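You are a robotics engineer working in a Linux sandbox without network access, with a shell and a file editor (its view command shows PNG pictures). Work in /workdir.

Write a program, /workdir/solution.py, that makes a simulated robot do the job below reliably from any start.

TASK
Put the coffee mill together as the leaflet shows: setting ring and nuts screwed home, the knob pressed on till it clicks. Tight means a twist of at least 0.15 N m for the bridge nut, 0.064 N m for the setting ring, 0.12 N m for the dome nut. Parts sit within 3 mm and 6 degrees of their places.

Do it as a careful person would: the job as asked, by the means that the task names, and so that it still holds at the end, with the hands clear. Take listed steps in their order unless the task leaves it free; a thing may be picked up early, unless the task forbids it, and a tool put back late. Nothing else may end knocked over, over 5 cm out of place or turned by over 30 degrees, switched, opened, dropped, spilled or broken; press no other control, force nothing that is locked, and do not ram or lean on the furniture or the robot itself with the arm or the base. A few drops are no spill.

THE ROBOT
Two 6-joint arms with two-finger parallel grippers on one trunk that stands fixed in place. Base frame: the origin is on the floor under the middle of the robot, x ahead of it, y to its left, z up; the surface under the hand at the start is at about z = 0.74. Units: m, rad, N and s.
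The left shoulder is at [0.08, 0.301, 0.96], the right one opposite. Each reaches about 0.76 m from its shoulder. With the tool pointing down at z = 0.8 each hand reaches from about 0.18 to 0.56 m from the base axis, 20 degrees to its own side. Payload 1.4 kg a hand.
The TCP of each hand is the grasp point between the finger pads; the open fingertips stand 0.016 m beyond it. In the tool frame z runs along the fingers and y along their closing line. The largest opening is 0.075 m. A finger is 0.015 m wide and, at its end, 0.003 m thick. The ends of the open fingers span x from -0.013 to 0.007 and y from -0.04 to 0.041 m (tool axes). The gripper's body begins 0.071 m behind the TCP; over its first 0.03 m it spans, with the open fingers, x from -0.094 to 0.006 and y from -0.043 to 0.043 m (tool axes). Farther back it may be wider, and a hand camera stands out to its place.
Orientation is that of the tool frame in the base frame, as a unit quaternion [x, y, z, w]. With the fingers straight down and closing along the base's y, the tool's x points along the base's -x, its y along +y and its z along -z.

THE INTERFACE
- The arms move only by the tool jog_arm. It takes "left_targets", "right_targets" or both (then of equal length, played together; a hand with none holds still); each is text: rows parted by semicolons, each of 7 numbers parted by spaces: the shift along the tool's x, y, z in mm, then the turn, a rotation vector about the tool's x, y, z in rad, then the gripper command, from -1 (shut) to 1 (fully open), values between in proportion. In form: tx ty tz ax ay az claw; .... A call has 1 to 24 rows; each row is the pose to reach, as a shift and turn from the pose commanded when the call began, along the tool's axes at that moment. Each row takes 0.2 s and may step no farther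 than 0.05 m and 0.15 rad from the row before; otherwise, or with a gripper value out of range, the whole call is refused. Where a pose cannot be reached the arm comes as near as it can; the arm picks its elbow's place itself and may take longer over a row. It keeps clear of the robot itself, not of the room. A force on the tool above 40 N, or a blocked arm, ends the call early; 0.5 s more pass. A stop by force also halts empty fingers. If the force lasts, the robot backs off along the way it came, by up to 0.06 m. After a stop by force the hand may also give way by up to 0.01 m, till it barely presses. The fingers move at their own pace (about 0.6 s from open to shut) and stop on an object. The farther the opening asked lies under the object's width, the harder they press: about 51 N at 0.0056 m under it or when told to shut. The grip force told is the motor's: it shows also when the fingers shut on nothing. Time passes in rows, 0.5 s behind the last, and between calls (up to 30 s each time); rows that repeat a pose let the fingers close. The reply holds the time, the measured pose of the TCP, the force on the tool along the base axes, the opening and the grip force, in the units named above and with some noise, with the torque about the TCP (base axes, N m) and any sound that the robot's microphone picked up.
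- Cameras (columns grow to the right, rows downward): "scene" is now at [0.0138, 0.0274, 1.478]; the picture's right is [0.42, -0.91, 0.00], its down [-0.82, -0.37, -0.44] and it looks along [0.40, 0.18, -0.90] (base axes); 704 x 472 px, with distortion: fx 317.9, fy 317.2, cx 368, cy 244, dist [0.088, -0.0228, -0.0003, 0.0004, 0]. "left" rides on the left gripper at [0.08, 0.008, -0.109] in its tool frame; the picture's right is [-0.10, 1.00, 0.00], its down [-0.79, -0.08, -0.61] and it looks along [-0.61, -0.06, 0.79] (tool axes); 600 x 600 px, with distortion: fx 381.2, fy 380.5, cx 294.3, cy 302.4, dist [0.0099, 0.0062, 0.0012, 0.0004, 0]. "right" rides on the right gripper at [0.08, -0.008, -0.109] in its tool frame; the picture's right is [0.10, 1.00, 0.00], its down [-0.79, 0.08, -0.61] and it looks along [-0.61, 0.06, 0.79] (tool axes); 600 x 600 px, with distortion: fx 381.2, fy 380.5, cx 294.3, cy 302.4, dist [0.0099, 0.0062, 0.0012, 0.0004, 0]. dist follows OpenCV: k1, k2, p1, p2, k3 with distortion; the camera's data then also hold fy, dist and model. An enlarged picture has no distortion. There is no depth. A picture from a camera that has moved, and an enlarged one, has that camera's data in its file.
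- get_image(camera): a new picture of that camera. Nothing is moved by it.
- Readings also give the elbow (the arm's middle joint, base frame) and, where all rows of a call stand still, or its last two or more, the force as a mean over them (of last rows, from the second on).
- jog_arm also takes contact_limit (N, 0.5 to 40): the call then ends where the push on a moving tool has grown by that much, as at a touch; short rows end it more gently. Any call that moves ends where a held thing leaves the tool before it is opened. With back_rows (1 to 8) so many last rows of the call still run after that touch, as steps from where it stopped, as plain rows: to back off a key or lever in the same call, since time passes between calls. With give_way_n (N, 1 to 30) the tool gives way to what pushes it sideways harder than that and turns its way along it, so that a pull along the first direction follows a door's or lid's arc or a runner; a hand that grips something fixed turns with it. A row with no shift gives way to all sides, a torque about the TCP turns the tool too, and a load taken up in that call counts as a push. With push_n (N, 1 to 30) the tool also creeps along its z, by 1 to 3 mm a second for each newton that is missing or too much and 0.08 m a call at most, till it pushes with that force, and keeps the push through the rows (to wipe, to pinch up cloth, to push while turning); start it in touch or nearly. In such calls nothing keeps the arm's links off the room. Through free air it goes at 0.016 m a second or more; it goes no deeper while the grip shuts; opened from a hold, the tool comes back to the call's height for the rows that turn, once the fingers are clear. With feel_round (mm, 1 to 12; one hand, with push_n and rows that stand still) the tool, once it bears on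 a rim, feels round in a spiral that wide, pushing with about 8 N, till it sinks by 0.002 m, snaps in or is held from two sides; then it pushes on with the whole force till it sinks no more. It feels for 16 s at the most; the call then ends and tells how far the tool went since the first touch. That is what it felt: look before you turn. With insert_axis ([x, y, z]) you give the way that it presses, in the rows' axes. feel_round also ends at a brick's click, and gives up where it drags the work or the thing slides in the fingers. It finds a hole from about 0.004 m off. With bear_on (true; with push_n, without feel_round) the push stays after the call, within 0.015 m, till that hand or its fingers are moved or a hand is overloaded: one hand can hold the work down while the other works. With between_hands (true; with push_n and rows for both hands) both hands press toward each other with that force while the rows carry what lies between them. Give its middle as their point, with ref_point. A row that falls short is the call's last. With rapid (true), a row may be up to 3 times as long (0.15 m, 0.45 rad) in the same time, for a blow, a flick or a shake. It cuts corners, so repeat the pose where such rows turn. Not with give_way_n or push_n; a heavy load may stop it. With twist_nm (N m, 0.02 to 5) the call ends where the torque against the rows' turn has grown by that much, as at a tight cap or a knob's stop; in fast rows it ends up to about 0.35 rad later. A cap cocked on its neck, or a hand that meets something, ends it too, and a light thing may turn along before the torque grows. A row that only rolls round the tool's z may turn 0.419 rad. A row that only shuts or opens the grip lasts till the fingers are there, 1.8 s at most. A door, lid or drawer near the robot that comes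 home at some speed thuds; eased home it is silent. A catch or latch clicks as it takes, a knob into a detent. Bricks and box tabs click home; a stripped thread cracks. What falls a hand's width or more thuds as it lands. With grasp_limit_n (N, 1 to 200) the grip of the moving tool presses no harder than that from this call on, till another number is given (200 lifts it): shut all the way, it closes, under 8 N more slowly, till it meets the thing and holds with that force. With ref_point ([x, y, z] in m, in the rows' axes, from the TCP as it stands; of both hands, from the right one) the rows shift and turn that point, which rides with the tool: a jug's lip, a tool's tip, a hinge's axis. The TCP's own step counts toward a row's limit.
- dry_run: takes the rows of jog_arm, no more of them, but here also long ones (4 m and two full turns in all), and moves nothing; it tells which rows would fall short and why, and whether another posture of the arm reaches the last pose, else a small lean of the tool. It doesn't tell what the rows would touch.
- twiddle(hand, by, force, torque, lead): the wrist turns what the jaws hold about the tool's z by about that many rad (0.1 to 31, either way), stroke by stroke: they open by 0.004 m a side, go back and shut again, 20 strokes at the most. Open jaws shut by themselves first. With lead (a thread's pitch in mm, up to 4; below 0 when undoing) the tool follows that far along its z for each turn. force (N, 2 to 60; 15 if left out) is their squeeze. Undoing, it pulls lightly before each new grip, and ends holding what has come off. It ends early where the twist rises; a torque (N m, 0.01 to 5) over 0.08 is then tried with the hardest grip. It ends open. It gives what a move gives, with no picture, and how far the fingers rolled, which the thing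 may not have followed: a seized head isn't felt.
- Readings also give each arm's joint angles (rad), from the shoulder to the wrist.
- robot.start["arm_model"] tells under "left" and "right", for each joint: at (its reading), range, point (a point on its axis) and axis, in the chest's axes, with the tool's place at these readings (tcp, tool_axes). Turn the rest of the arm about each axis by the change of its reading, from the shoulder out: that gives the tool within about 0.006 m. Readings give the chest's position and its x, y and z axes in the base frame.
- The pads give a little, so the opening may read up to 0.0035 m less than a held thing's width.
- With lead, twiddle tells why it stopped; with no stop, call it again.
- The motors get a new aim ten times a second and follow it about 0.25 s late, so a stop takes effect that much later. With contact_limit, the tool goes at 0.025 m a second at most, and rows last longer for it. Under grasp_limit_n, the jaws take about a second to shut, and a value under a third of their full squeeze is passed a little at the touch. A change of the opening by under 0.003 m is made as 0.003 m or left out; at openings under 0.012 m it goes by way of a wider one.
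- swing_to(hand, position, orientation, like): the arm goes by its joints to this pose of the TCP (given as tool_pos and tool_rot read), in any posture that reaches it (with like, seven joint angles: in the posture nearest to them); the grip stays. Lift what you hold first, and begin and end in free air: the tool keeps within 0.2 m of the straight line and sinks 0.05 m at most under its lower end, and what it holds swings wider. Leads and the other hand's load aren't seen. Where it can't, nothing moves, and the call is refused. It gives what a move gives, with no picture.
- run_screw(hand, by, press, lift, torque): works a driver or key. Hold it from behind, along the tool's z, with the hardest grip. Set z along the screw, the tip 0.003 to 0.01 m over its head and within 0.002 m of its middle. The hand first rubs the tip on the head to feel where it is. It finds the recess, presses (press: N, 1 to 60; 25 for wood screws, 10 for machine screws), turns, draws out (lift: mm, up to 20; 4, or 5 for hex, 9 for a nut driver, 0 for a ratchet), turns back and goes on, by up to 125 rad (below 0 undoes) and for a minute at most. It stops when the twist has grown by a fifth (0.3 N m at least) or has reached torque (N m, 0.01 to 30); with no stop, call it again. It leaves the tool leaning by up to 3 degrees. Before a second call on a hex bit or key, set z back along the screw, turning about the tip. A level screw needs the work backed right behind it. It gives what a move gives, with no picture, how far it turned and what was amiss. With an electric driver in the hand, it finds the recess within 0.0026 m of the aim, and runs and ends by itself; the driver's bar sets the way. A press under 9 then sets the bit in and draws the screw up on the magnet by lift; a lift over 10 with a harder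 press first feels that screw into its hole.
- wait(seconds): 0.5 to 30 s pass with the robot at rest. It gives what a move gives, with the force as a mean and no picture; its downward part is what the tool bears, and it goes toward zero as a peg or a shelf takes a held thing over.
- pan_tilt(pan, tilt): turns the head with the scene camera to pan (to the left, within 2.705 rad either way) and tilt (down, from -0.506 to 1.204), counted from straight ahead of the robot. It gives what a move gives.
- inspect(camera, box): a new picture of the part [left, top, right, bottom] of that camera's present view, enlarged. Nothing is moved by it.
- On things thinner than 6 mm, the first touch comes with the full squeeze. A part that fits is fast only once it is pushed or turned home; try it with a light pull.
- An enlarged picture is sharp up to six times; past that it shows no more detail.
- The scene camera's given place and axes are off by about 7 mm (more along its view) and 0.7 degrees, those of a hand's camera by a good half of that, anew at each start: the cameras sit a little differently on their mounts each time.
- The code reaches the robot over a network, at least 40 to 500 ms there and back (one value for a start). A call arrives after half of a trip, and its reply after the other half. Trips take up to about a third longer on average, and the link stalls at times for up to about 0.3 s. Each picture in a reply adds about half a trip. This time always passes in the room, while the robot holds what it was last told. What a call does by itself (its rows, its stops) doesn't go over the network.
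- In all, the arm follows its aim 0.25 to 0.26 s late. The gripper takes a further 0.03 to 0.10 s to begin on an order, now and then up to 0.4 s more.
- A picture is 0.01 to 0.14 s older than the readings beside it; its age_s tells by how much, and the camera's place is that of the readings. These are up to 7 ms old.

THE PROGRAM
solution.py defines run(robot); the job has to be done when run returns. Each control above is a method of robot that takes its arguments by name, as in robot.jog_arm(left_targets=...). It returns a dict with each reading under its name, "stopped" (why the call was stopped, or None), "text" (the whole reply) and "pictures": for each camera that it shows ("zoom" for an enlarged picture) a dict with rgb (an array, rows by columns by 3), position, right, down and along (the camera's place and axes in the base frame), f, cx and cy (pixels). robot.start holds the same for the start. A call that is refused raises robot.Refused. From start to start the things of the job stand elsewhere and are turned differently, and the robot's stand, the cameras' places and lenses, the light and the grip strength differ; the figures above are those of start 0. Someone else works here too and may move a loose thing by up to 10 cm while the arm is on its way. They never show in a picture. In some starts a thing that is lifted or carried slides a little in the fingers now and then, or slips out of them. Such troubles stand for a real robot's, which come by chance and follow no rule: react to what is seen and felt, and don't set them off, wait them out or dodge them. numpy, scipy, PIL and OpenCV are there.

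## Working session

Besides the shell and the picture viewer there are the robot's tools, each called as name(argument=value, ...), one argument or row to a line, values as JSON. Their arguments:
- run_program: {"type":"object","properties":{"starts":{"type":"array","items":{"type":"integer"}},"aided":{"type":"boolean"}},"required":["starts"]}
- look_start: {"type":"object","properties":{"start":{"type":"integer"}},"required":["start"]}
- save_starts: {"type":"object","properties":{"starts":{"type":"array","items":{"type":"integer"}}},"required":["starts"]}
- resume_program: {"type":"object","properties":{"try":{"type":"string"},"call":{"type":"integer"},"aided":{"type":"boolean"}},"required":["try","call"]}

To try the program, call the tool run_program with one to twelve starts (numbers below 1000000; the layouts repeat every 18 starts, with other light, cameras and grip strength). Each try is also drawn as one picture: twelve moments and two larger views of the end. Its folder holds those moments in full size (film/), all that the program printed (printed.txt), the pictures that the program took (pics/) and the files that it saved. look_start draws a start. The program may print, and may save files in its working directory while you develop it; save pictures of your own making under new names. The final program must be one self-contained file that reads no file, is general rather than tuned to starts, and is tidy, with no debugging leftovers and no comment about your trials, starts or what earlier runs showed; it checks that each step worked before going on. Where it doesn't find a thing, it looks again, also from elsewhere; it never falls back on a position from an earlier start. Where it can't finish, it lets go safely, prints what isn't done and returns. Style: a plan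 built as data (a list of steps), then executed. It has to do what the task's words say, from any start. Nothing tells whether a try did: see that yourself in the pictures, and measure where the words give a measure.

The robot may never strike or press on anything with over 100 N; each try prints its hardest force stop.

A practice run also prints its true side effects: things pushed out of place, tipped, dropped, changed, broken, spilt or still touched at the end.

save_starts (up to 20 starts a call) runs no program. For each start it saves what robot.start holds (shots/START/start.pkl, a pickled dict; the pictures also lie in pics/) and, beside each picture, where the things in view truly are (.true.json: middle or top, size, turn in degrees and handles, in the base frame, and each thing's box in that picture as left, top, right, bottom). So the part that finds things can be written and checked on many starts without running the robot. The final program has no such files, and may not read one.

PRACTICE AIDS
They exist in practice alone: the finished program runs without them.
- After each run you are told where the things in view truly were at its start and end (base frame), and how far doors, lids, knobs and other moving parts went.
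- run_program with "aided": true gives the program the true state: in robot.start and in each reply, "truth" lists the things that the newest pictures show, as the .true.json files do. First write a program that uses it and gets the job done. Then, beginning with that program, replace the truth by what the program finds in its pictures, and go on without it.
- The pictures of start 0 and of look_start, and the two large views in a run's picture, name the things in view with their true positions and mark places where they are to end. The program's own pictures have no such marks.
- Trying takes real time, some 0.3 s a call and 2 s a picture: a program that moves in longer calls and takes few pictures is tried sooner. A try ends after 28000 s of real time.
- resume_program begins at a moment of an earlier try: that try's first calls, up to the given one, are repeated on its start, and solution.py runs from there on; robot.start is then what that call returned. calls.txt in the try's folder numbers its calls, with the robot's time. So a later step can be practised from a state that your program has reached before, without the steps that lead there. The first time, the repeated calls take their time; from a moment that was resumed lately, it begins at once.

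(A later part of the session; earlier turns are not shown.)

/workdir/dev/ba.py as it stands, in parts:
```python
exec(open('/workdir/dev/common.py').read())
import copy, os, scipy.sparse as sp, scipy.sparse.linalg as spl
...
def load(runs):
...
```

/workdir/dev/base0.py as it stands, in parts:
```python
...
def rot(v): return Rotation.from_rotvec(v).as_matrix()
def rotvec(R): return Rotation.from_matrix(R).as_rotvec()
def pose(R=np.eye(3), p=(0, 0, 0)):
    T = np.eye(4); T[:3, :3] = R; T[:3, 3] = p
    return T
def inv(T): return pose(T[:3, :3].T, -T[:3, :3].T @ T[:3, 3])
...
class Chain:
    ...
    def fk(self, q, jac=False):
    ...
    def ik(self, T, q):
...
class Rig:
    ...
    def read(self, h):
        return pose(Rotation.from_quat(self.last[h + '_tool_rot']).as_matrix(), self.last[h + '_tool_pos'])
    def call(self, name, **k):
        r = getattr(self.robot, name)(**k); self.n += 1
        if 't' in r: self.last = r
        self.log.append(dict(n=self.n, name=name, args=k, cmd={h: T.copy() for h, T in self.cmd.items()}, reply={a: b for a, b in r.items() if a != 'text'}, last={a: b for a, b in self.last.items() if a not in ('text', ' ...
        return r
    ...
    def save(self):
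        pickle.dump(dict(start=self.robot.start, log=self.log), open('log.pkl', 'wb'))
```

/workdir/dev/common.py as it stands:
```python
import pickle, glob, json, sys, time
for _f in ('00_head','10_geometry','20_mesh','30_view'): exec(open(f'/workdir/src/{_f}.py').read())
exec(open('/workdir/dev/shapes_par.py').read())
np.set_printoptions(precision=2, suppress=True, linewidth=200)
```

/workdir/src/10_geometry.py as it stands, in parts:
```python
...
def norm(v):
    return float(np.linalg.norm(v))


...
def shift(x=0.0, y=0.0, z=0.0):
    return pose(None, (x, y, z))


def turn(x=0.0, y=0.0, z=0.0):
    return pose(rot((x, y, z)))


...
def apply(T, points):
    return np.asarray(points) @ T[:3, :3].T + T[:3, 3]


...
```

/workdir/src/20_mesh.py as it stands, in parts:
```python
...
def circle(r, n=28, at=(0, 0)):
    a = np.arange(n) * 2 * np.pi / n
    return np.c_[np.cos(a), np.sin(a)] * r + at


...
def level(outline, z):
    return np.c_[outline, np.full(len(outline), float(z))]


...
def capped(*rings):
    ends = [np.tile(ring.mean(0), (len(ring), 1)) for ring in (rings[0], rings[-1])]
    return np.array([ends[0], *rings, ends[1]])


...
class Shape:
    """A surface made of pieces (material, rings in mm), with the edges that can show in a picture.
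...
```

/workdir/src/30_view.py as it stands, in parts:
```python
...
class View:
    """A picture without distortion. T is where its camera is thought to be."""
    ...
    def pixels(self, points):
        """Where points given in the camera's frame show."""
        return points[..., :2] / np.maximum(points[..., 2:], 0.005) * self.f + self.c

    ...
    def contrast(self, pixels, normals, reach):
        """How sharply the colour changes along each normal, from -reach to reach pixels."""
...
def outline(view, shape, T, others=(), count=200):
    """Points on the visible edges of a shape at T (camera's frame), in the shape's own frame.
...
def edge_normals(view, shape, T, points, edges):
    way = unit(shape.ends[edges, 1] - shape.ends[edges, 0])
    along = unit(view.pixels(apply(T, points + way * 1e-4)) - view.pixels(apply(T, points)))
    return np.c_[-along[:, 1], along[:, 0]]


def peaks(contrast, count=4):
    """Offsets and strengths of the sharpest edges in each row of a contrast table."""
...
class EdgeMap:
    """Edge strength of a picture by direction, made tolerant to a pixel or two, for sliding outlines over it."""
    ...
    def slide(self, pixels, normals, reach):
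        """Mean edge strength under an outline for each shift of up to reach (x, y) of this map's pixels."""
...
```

View /tmp/m.png

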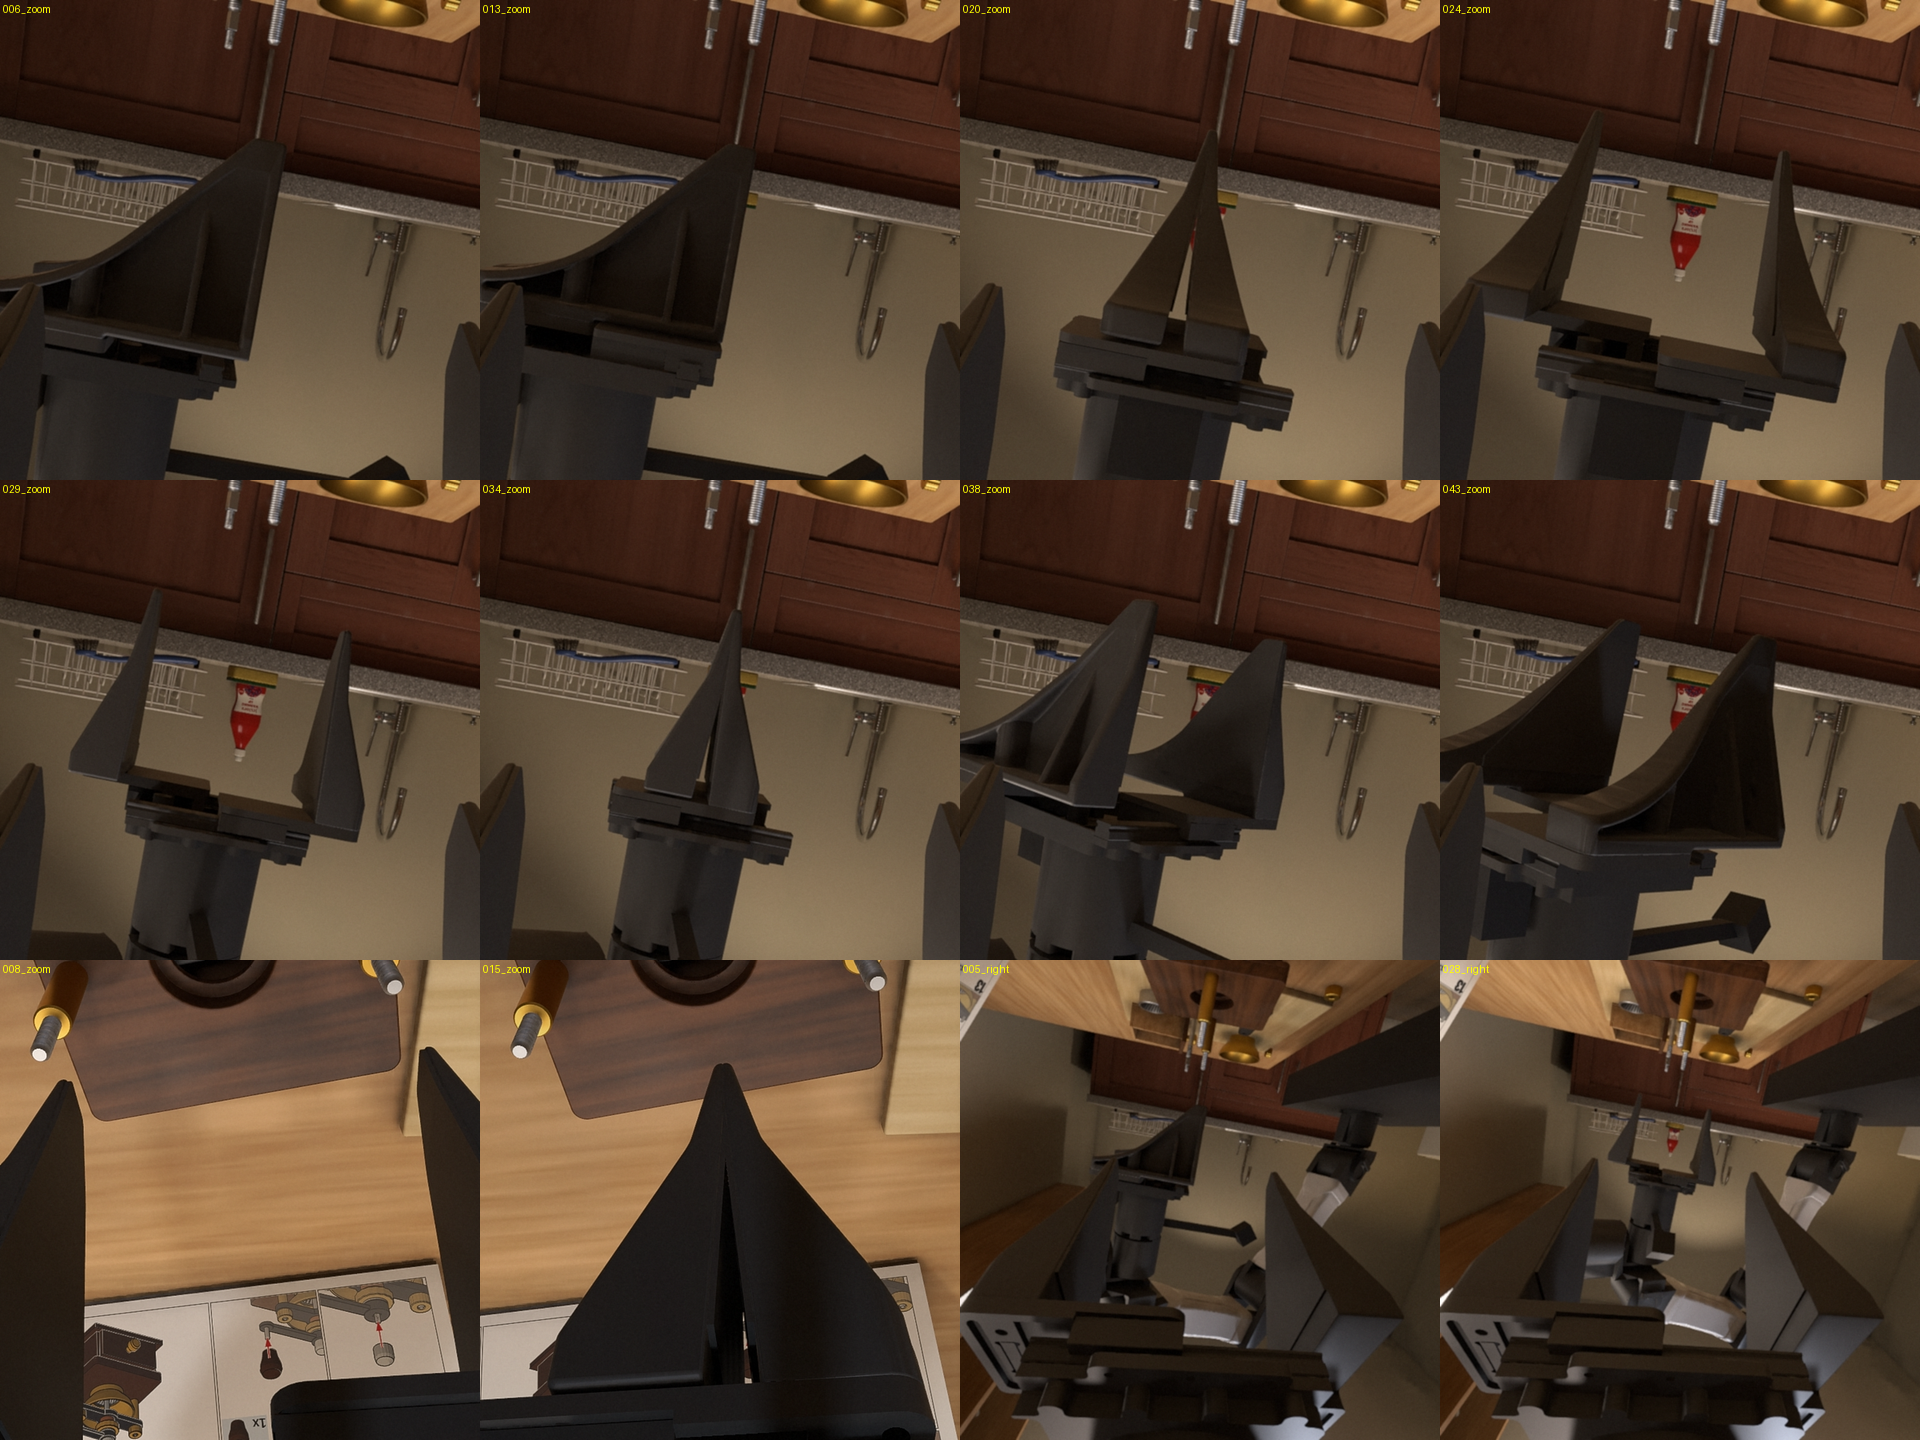

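```bash
cd /workdir; cat > dev/fingerfit.py <<'EOF'
exec(open('/workdir/dev/common.py').read())
# sections: z, xback, xfront, chamfer(inner front y), thickness front, thickness back, xm
F0=np.array([[16,-1,5,0,1.5,1.5,4],[14.5,-3,6.5,0,2.6,2.6,5],[0,-13,6.5,.5,4.5,4.5,2],[-11,-22.5,6.5,1.5,7.5,7.5,-2],[-28,-39,6.5,2.5,12.5,12.5,-8],[-41,-57,6.5,3.5,17,17,-12],[-52,-77,6.5,4.5,22,22,-15],[-60,-94,6.5,5,25,25,-17],[-71,-94,6.5,5,25,25,-17]],float)
def finger(F,side):
    rings=[]
    for z,xb,xf,c,tf,tb,xm in F[::-1]:
        o=np.array([(xb,0),(xm,0),(xf,c),(xf,tf),(xb,tb)])
        if side<0: o=(o*(1,-1))[::-1]
        rings.append(level(o,z))
    s=Shape([('k',capped(*rings))]); return s
def ringsof(F,side):
    return np.array([[(xb,0,z),(xm,0,z),(xf,c*side,z),(xf,tf*side,z),(xb,tb*side,z)] for z,xb,xf,c,tf,tb,xm in F]).reshape(-1,3)*MM
def tool(L,h): return pose(Rotation.from_quat(L[h+'_tool_rot']).as_matrix(),L[h+'_tool_pos'])
S=[]
d=pickle.load(open('runs/009_start3/log.pkl','rb'))
for e in d['log']:
    if e['name']=='inspect':
        v=View(e['reply']['pictures']['zoom']); T=inv(v.T)@tool(e['last'],'left')
        S.append(dict(v=v,T=T,T0=T,w=e['last']['left_width'],own=e['args']['camera']=='left'))
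for k in range(18):
    d=pickle.load(open(f'shots/{k}/start.pkl','rb'))
    for h in('left','right'):
        v=View(d['pictures'][h]); T=inv(v.T)@tool(d,h); S.append(dict(v=v,T=T,T0=T,w=d[h+'_width'],own=True))
F=F0.copy()
def samp(s,SH):
    sol=[(SH[sd],s['T']@shift(0,sd*s['w']/2,0)) for sd in(1,-1)]; out=[]
    for sd,(sh,T) in zip((1,-1),sol):
        p,e,rim=outline(s['v'],sh,T,[x for x in sol if x[1] is not T],250)
        k=rim&(p[:,2]>-.058); p,e=p[k],e[k]
        out.append((sd,sh,T,p,e,s['v'].pixels(apply(T,p)),edge_normals(s['v'],sh,T,p,e)))
    return out
SH={sd:finger(F,sd) for sd in(1,-1)}
for s in S:
    em=EdgeMap(s['v']); best=(-1,); T0=s['T']
    for a in (np.arange(-8,8.1,1.) if not s['own'] else (-.5,0,.5)):
      for dz in (-.012,-.008,-.004,0,.004,.008,.012):
        s['T']=shift(0,0,dz)@turn(0,0,np.radians(a))@T0; o=samp(s,SH); R=90 if s['v'].f>500 else 30
        sc=em.slide(np.vstack([x[5] for x in o])[::2],np.vstack([x[6] for x in o])[::2],(R,R)); i=np.unravel_index(sc.argmax(),sc.shape)
        if sc[i]>best[0]: best=(sc[i],s['T'],np.array(i[::-1])-R)
    sc,T,sh=best; z=apply(T,[0,0,-.02])[2]; s['T']=shift(sh[0]*z/s['v'].f,sh[1]*z/s['v'].f,0)@T
from scipy.spatial import cKDTree
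for sig in (5,4,3,3,2,2,1.5,1.5,1,1,1):
    SH={sd:finger(F,sd) for sd in(1,-1)}; n=6*len(S)+F.size; H=np.zeros((n,n)); g=np.zeros(n); tot=0;al=0
    V={sd:ringsof(F,sd) for sd in(1,-1)}; DV={sd:np.stack([(ringsof(F+1e-3*np.eye(F.size)[i].reshape(F.shape),sd)-V[sd])/1e-3 for i in range(F.size)],-1) for sd in(1,-1)}
    for j,s in enumerate(S):
        v=s['v']
        for sd,sh,T,p,e,px,nr in samp(s,SH):
            if len(p)==0: continue
            off,st=peaks(v.contrast(px,nr,int(3*sig+2))); w=st*np.exp(-.5*(off/sig)**2); t=w.sum(1); m=(w*off).sum(1)/(t+1e-12); W=t/(t+.15); tot+=W.sum(); al+=len(W); W=W/sig**2*.2
            X=apply(T,p); gr=np.c_[nr,-(nr*X[:,:2]).sum(1)/X[:,2]]*v.f/X[:,2:]
            E=sh.ends[e]; fr=(np.linalg.norm(p-E[:,0],axis=1)/np.linalg.norm(E[:,1]-E[:,0],axis=1))[:,None,None]; kd=cKDTree(V[sd])
            D=DV[sd][kd.query(E[:,0])[1]]*(1-fr)+DV[sd][kd.query(E[:,1])[1]]*fr
            J=np.hstack([gr,np.cross(X,gr),np.einsum('ij,ijk->ik',gr@T[:3,:3],D)]); c=np.r_[6*j:6*j+6,6*len(S):n]
            H[np.ix_(c,c)]+=J.T@(J*W[:,None]); g[c]+=J.T@(W*m)
        dd=s['T0']@inv(s['T']); dd=np.r_[dd[:3,3],rotvec(dd[:3,:3])]; w=1/np.array([.003]*3+[.004]*3 if s['own'] else [.03]*3+[.06]*3)**2
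        H[range(6*j,6*j+6),range(6*j,6*j+6)]+=w; g[6*j:6*j+6]+=w*dd
    w=np.tile(1/np.array([.01,2,2,1.5,2,2,2])**2,(len(F),1)); w[0,0]=1/.3**2;w[1,0]=1/.5**2
    H[range(6*len(S),n),range(6*len(S),n)]+=w.ravel(); g[6*len(S):]+=(w*(F0-F)).ravel()
    x=np.linalg.solve(H,g); F+=x[6*len(S):].reshape(F.shape)
    for j,s in enumerate(S): s['T']=pose(rot(x[6*j+3:6*j+6]),x[6*j:6*j+3])@s['T']
print(tot/al); print(F.round(1)); np.save('dev/F.npy',F)
D=np.array([np.r_[(inv(s['T0'])@s['T'])[:3,3]*1e3,np.degrees(rotvec((inv(s['T0'])@s['T'])[:3,:3]))] for s in S[10:]]); print(D.mean(0),D.std(0),np.abs(D).max(0))
ims=[]
for s in [S[i] for i in (0,5,6,1,3,15)]:
    im=(255*(s['v'].rgb/255)**.5).astype(np.uint8)
    for o in samp(s,SH):
        for x in o[5]: cv2.circle(im,tuple(np.rint(x*16).astype(int)),12,(0,255,255),-1,cv2.LINE_AA,4)
    ims.append(im[80:480] )
cv2.imwrite('/tmp/m.png',np.vstack([np.hstack(ims[:3]),np.hstack(ims[3:])])[...,::-1])
EOF
python3 dev/fingerfit.py; cat > /tmp/r5.py <<'EOF'
exec(open('/workdir/dev/base0.py').read())
import cv2
d=pickle.load(open('runs/009_start3/log.pkl','rb')); ch=Chain(d['start']['arm_model']['left'],np.array([0,0,.96]))
L=[e for e in d['log'] if e['name']=='jog_arm'][-71:]
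C=np.array([ch.ik(e['cmd']['left'],ch.at) for e in L]); Q=np.array([ch.ik(pose(Rotation.from_quat(e['last']['left_tool_rot']).as_matrix(),e['last']['left_tool_pos']),ch.at) for e in L])
im=np.full((600,900,3),255,np.uint8)
for j in range(6):
    o=np.array([150+300*(j%3),150+300*(j//3)]); cv2.line(im,tuple(o-(140,0)),tuple(o+(140,0)),(200,200,200)); cv2.line(im,tuple(o-(0,140)),tuple(o+(0,140)),(200,200,200))
    for t in(-30,-20,-10,10,20,30): cv2.circle(im,tuple(o+(t*4,0)),1,(0,0,0)); cv2.circle(im,tuple(o+(0,t*4)),1,(0,0,0))
    for k in range(1,71): cv2.circle(im,tuple((o+np.array([C[k,j]-Q[k-1,j],-(Q[k,j]-Q[k-1,j])])*4000).astype(int)),2,(255,0,0) if k<36 else (0,0,255),-1)
cv2.imwrite('/tmp/f.png',im)
print(ch.fk(Q[0],True)[1][:3])
EOF
python3 /tmp/r5.py
```

```text
0.7312051914908629
[[ 16.   -3.5   4.8   0.1   1.3   1.8   3.5]
 [ 14.8  -6.3   6.4   0.7   2.2   2.2   6. ]
 [  0.  -19.    6.5   0.5   4.8   4.5   5.9]
 [-11.  -25.6   6.8   1.2   6.3   6.3   0.3]
 [-28.  -36.8   7.2   2.2  13.   13.7  -8.3]
 [-41.  -46.7   7.2   2.6  18.5  19.5 -14.4]
 [-52.  -73.    8.4   4.7  21.4  23.2 -17.7]
 [-60.  -93.2  12.8   8.3  18.5  23.8 -17.1]
 [-71.  -94.    6.5   5.   25.   25.  -17. ]]
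[ 0.71  0.77 -0.68 -0.1  -0.01  0.02] [2.97 2.45 4.23 0.18 0.1  0.13] [5.79 7.11 8.53 0.45 0.23 0.28]
[[-0.201 -0.037 -0.228 -0.201  0.091 -0.022]
 [-0.3    0.025  0.15   0.132  0.139 -0.038]
 [-0.    -0.342 -0.209  0.041 -0.003 -0.   ]]
```

View /tmp/m.png

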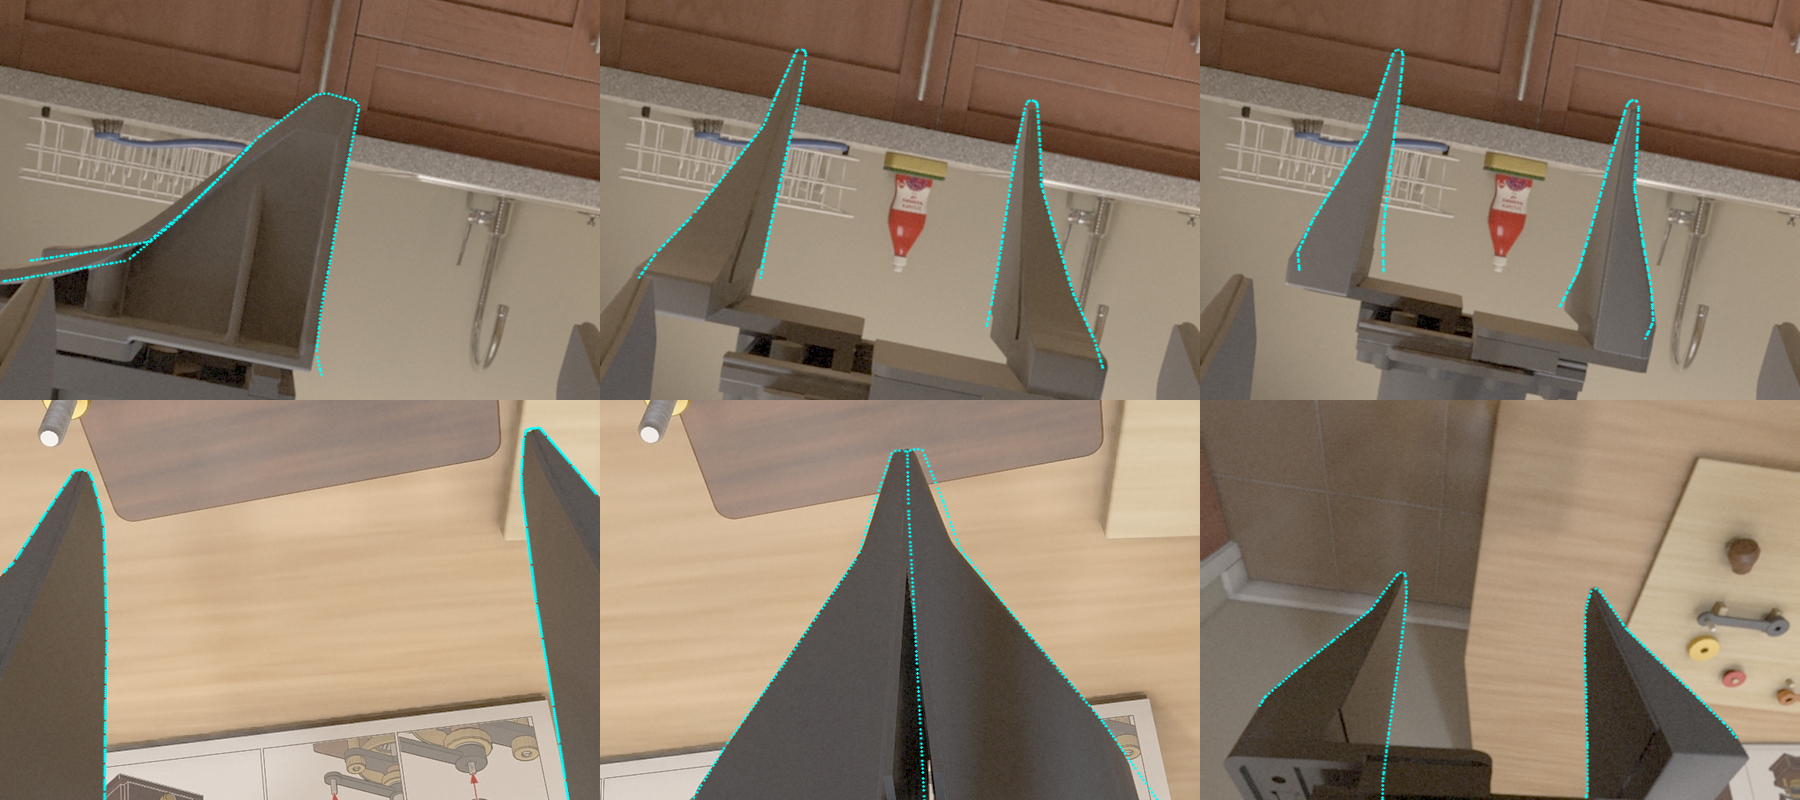

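View /tmp/f.png

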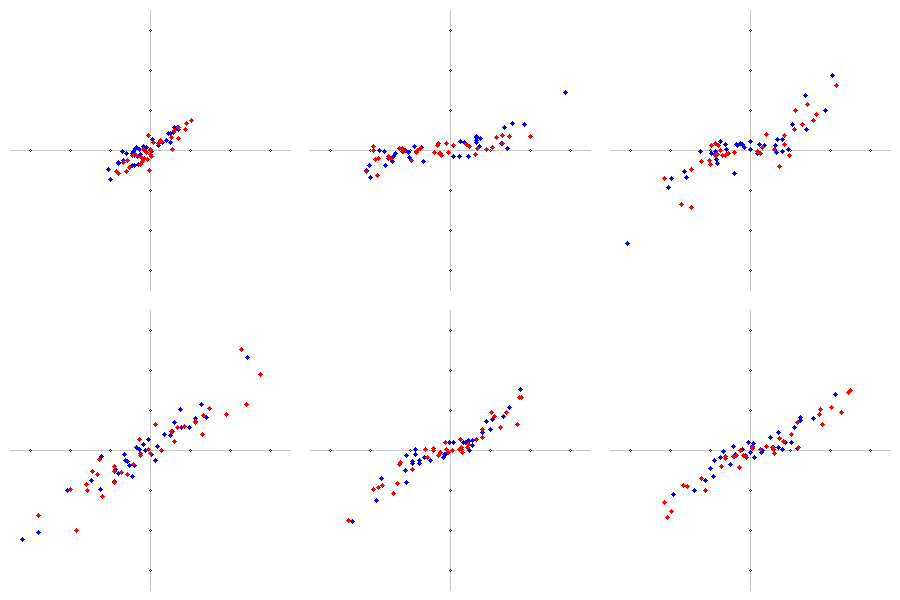

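```bash
cd /workdir && ls -la . src dev runs && wc -l src/*.py dev/*.py
```

```text
.:
total 44
drwxr-xr-x  8 agent agent 4096 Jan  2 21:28 .
drwxr-xr-x 22 root  root  4096 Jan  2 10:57 ..
drwxr-xr-x  2 agent agent 4096 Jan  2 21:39 dev
drwxr-xr-x  2 agent agent 4096 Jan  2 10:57 pics
drwxr-xr-x 14 agent agent 4096 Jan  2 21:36 runs
drwxr-xr-x 20 agent agent 4096 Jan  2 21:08 shots
-rw-r--r--  1 agent agent 5343 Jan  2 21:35 solution.py
drwxr-xr-x  2 agent agent 4096 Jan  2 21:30 src
drwxr-xr-x  3 agent agent 4096 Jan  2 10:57 start0

dev:
total 68
drwxr-xr-x 2 agent agent 4096 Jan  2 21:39 .
drwxr-xr-x 8 agent agent 4096 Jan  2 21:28 ..
-rw-r--r-- 1 agent agent  632 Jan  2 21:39 F.npy
-rw-r--r-- 1 agent agent 7136 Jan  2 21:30 ba.py
-rw-r--r-- 1 agent agent 3843 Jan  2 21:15 base0.py
-rw-r--r-- 1 agent agent  248 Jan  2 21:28 common.py
-rw-r--r-- 1 agent agent  611 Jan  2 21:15 exp1.py
-rw-r--r-- 1 agent agent 3314 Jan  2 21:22 exp2.py
-rw-r--r-- 1 agent agent 1500 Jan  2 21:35 exp3.py
-rw-r--r-- 1 agent agent 4585 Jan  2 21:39 fingerfit.py
-rw-r--r-- 1 agent agent  875 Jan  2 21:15 lay.py
-rw-r--r-- 1 agent agent  609 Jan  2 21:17 mont.py
-rw-r--r-- 1 agent agent  532 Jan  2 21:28 overlay0.py
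-rw-r--r-- 1 agent agent 2970 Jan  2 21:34 par.json
-rw-r--r-- 1 agent agent 3886 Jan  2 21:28 shapes_par.py

runs:
total 56
drwxr-xr-x 14 agent agent 4096 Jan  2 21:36 .
drwxr-xr-x  8 agent agent 4096 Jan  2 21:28 ..
drwxr-xr-x  3 agent agent 4096 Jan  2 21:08 002_start1
drwxr-xr-x  4 agent agent 4096 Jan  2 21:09 003_start1
drwxr-xr-x  4 agent agent 4096 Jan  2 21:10 004_start1
drwxr-xr-x  4 agent agent 4096 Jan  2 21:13 005_start0
drwxr-xr-x  4 agent agent 4096 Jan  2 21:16 006_start21
drwxr-xr-x  4 agent agent 4096 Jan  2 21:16 006_start3
drwxr-xr-x  4 agent agent 4096 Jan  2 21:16 006_start39
drwxr-xr-x  4 agent agent 4096 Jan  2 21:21 007_start3
drwxr-xr-x  4 agent agent 4096 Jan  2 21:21 007_start8
drwxr-xr-x  4 agent agent 4096 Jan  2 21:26 008_start26
drwxr-xr-x  4 agent agent 4096 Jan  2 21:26 008_start3
drwxr-xr-x  4 agent agent 4096 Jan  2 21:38 009_start3

src:
total 32
drwxr-xr-x 2 agent agent 4096 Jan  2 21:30 .
drwxr-xr-x 8 agent agent 4096 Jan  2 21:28 ..
-rw-r--r-- 1 agent agent   75 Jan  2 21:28 00_head.py
-rw-r--r-- 1 agent agent 1729 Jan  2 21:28 10_geometry.py
-rw-r--r-- 1 agent agent 3892 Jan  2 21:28 20_mesh.py
-rw-r--r-- 1 agent agent 8234 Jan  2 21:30 30_view.py
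    3 src/00_head.py
   79 src/10_geometry.py
   84 src/20_mesh.py
  160 src/30_view.py
  123 dev/ba.py
   79 dev/base0.py
    4 dev/common.py
   13 dev/exp1.py
   55 dev/exp2.py
   23 dev/exp3.py
   69 dev/fingerfit.py
   15 dev/lay.py
   11 dev/mont.py
    9 dev/overlay0.py
   42 dev/shapes_par.py
  769 total
```

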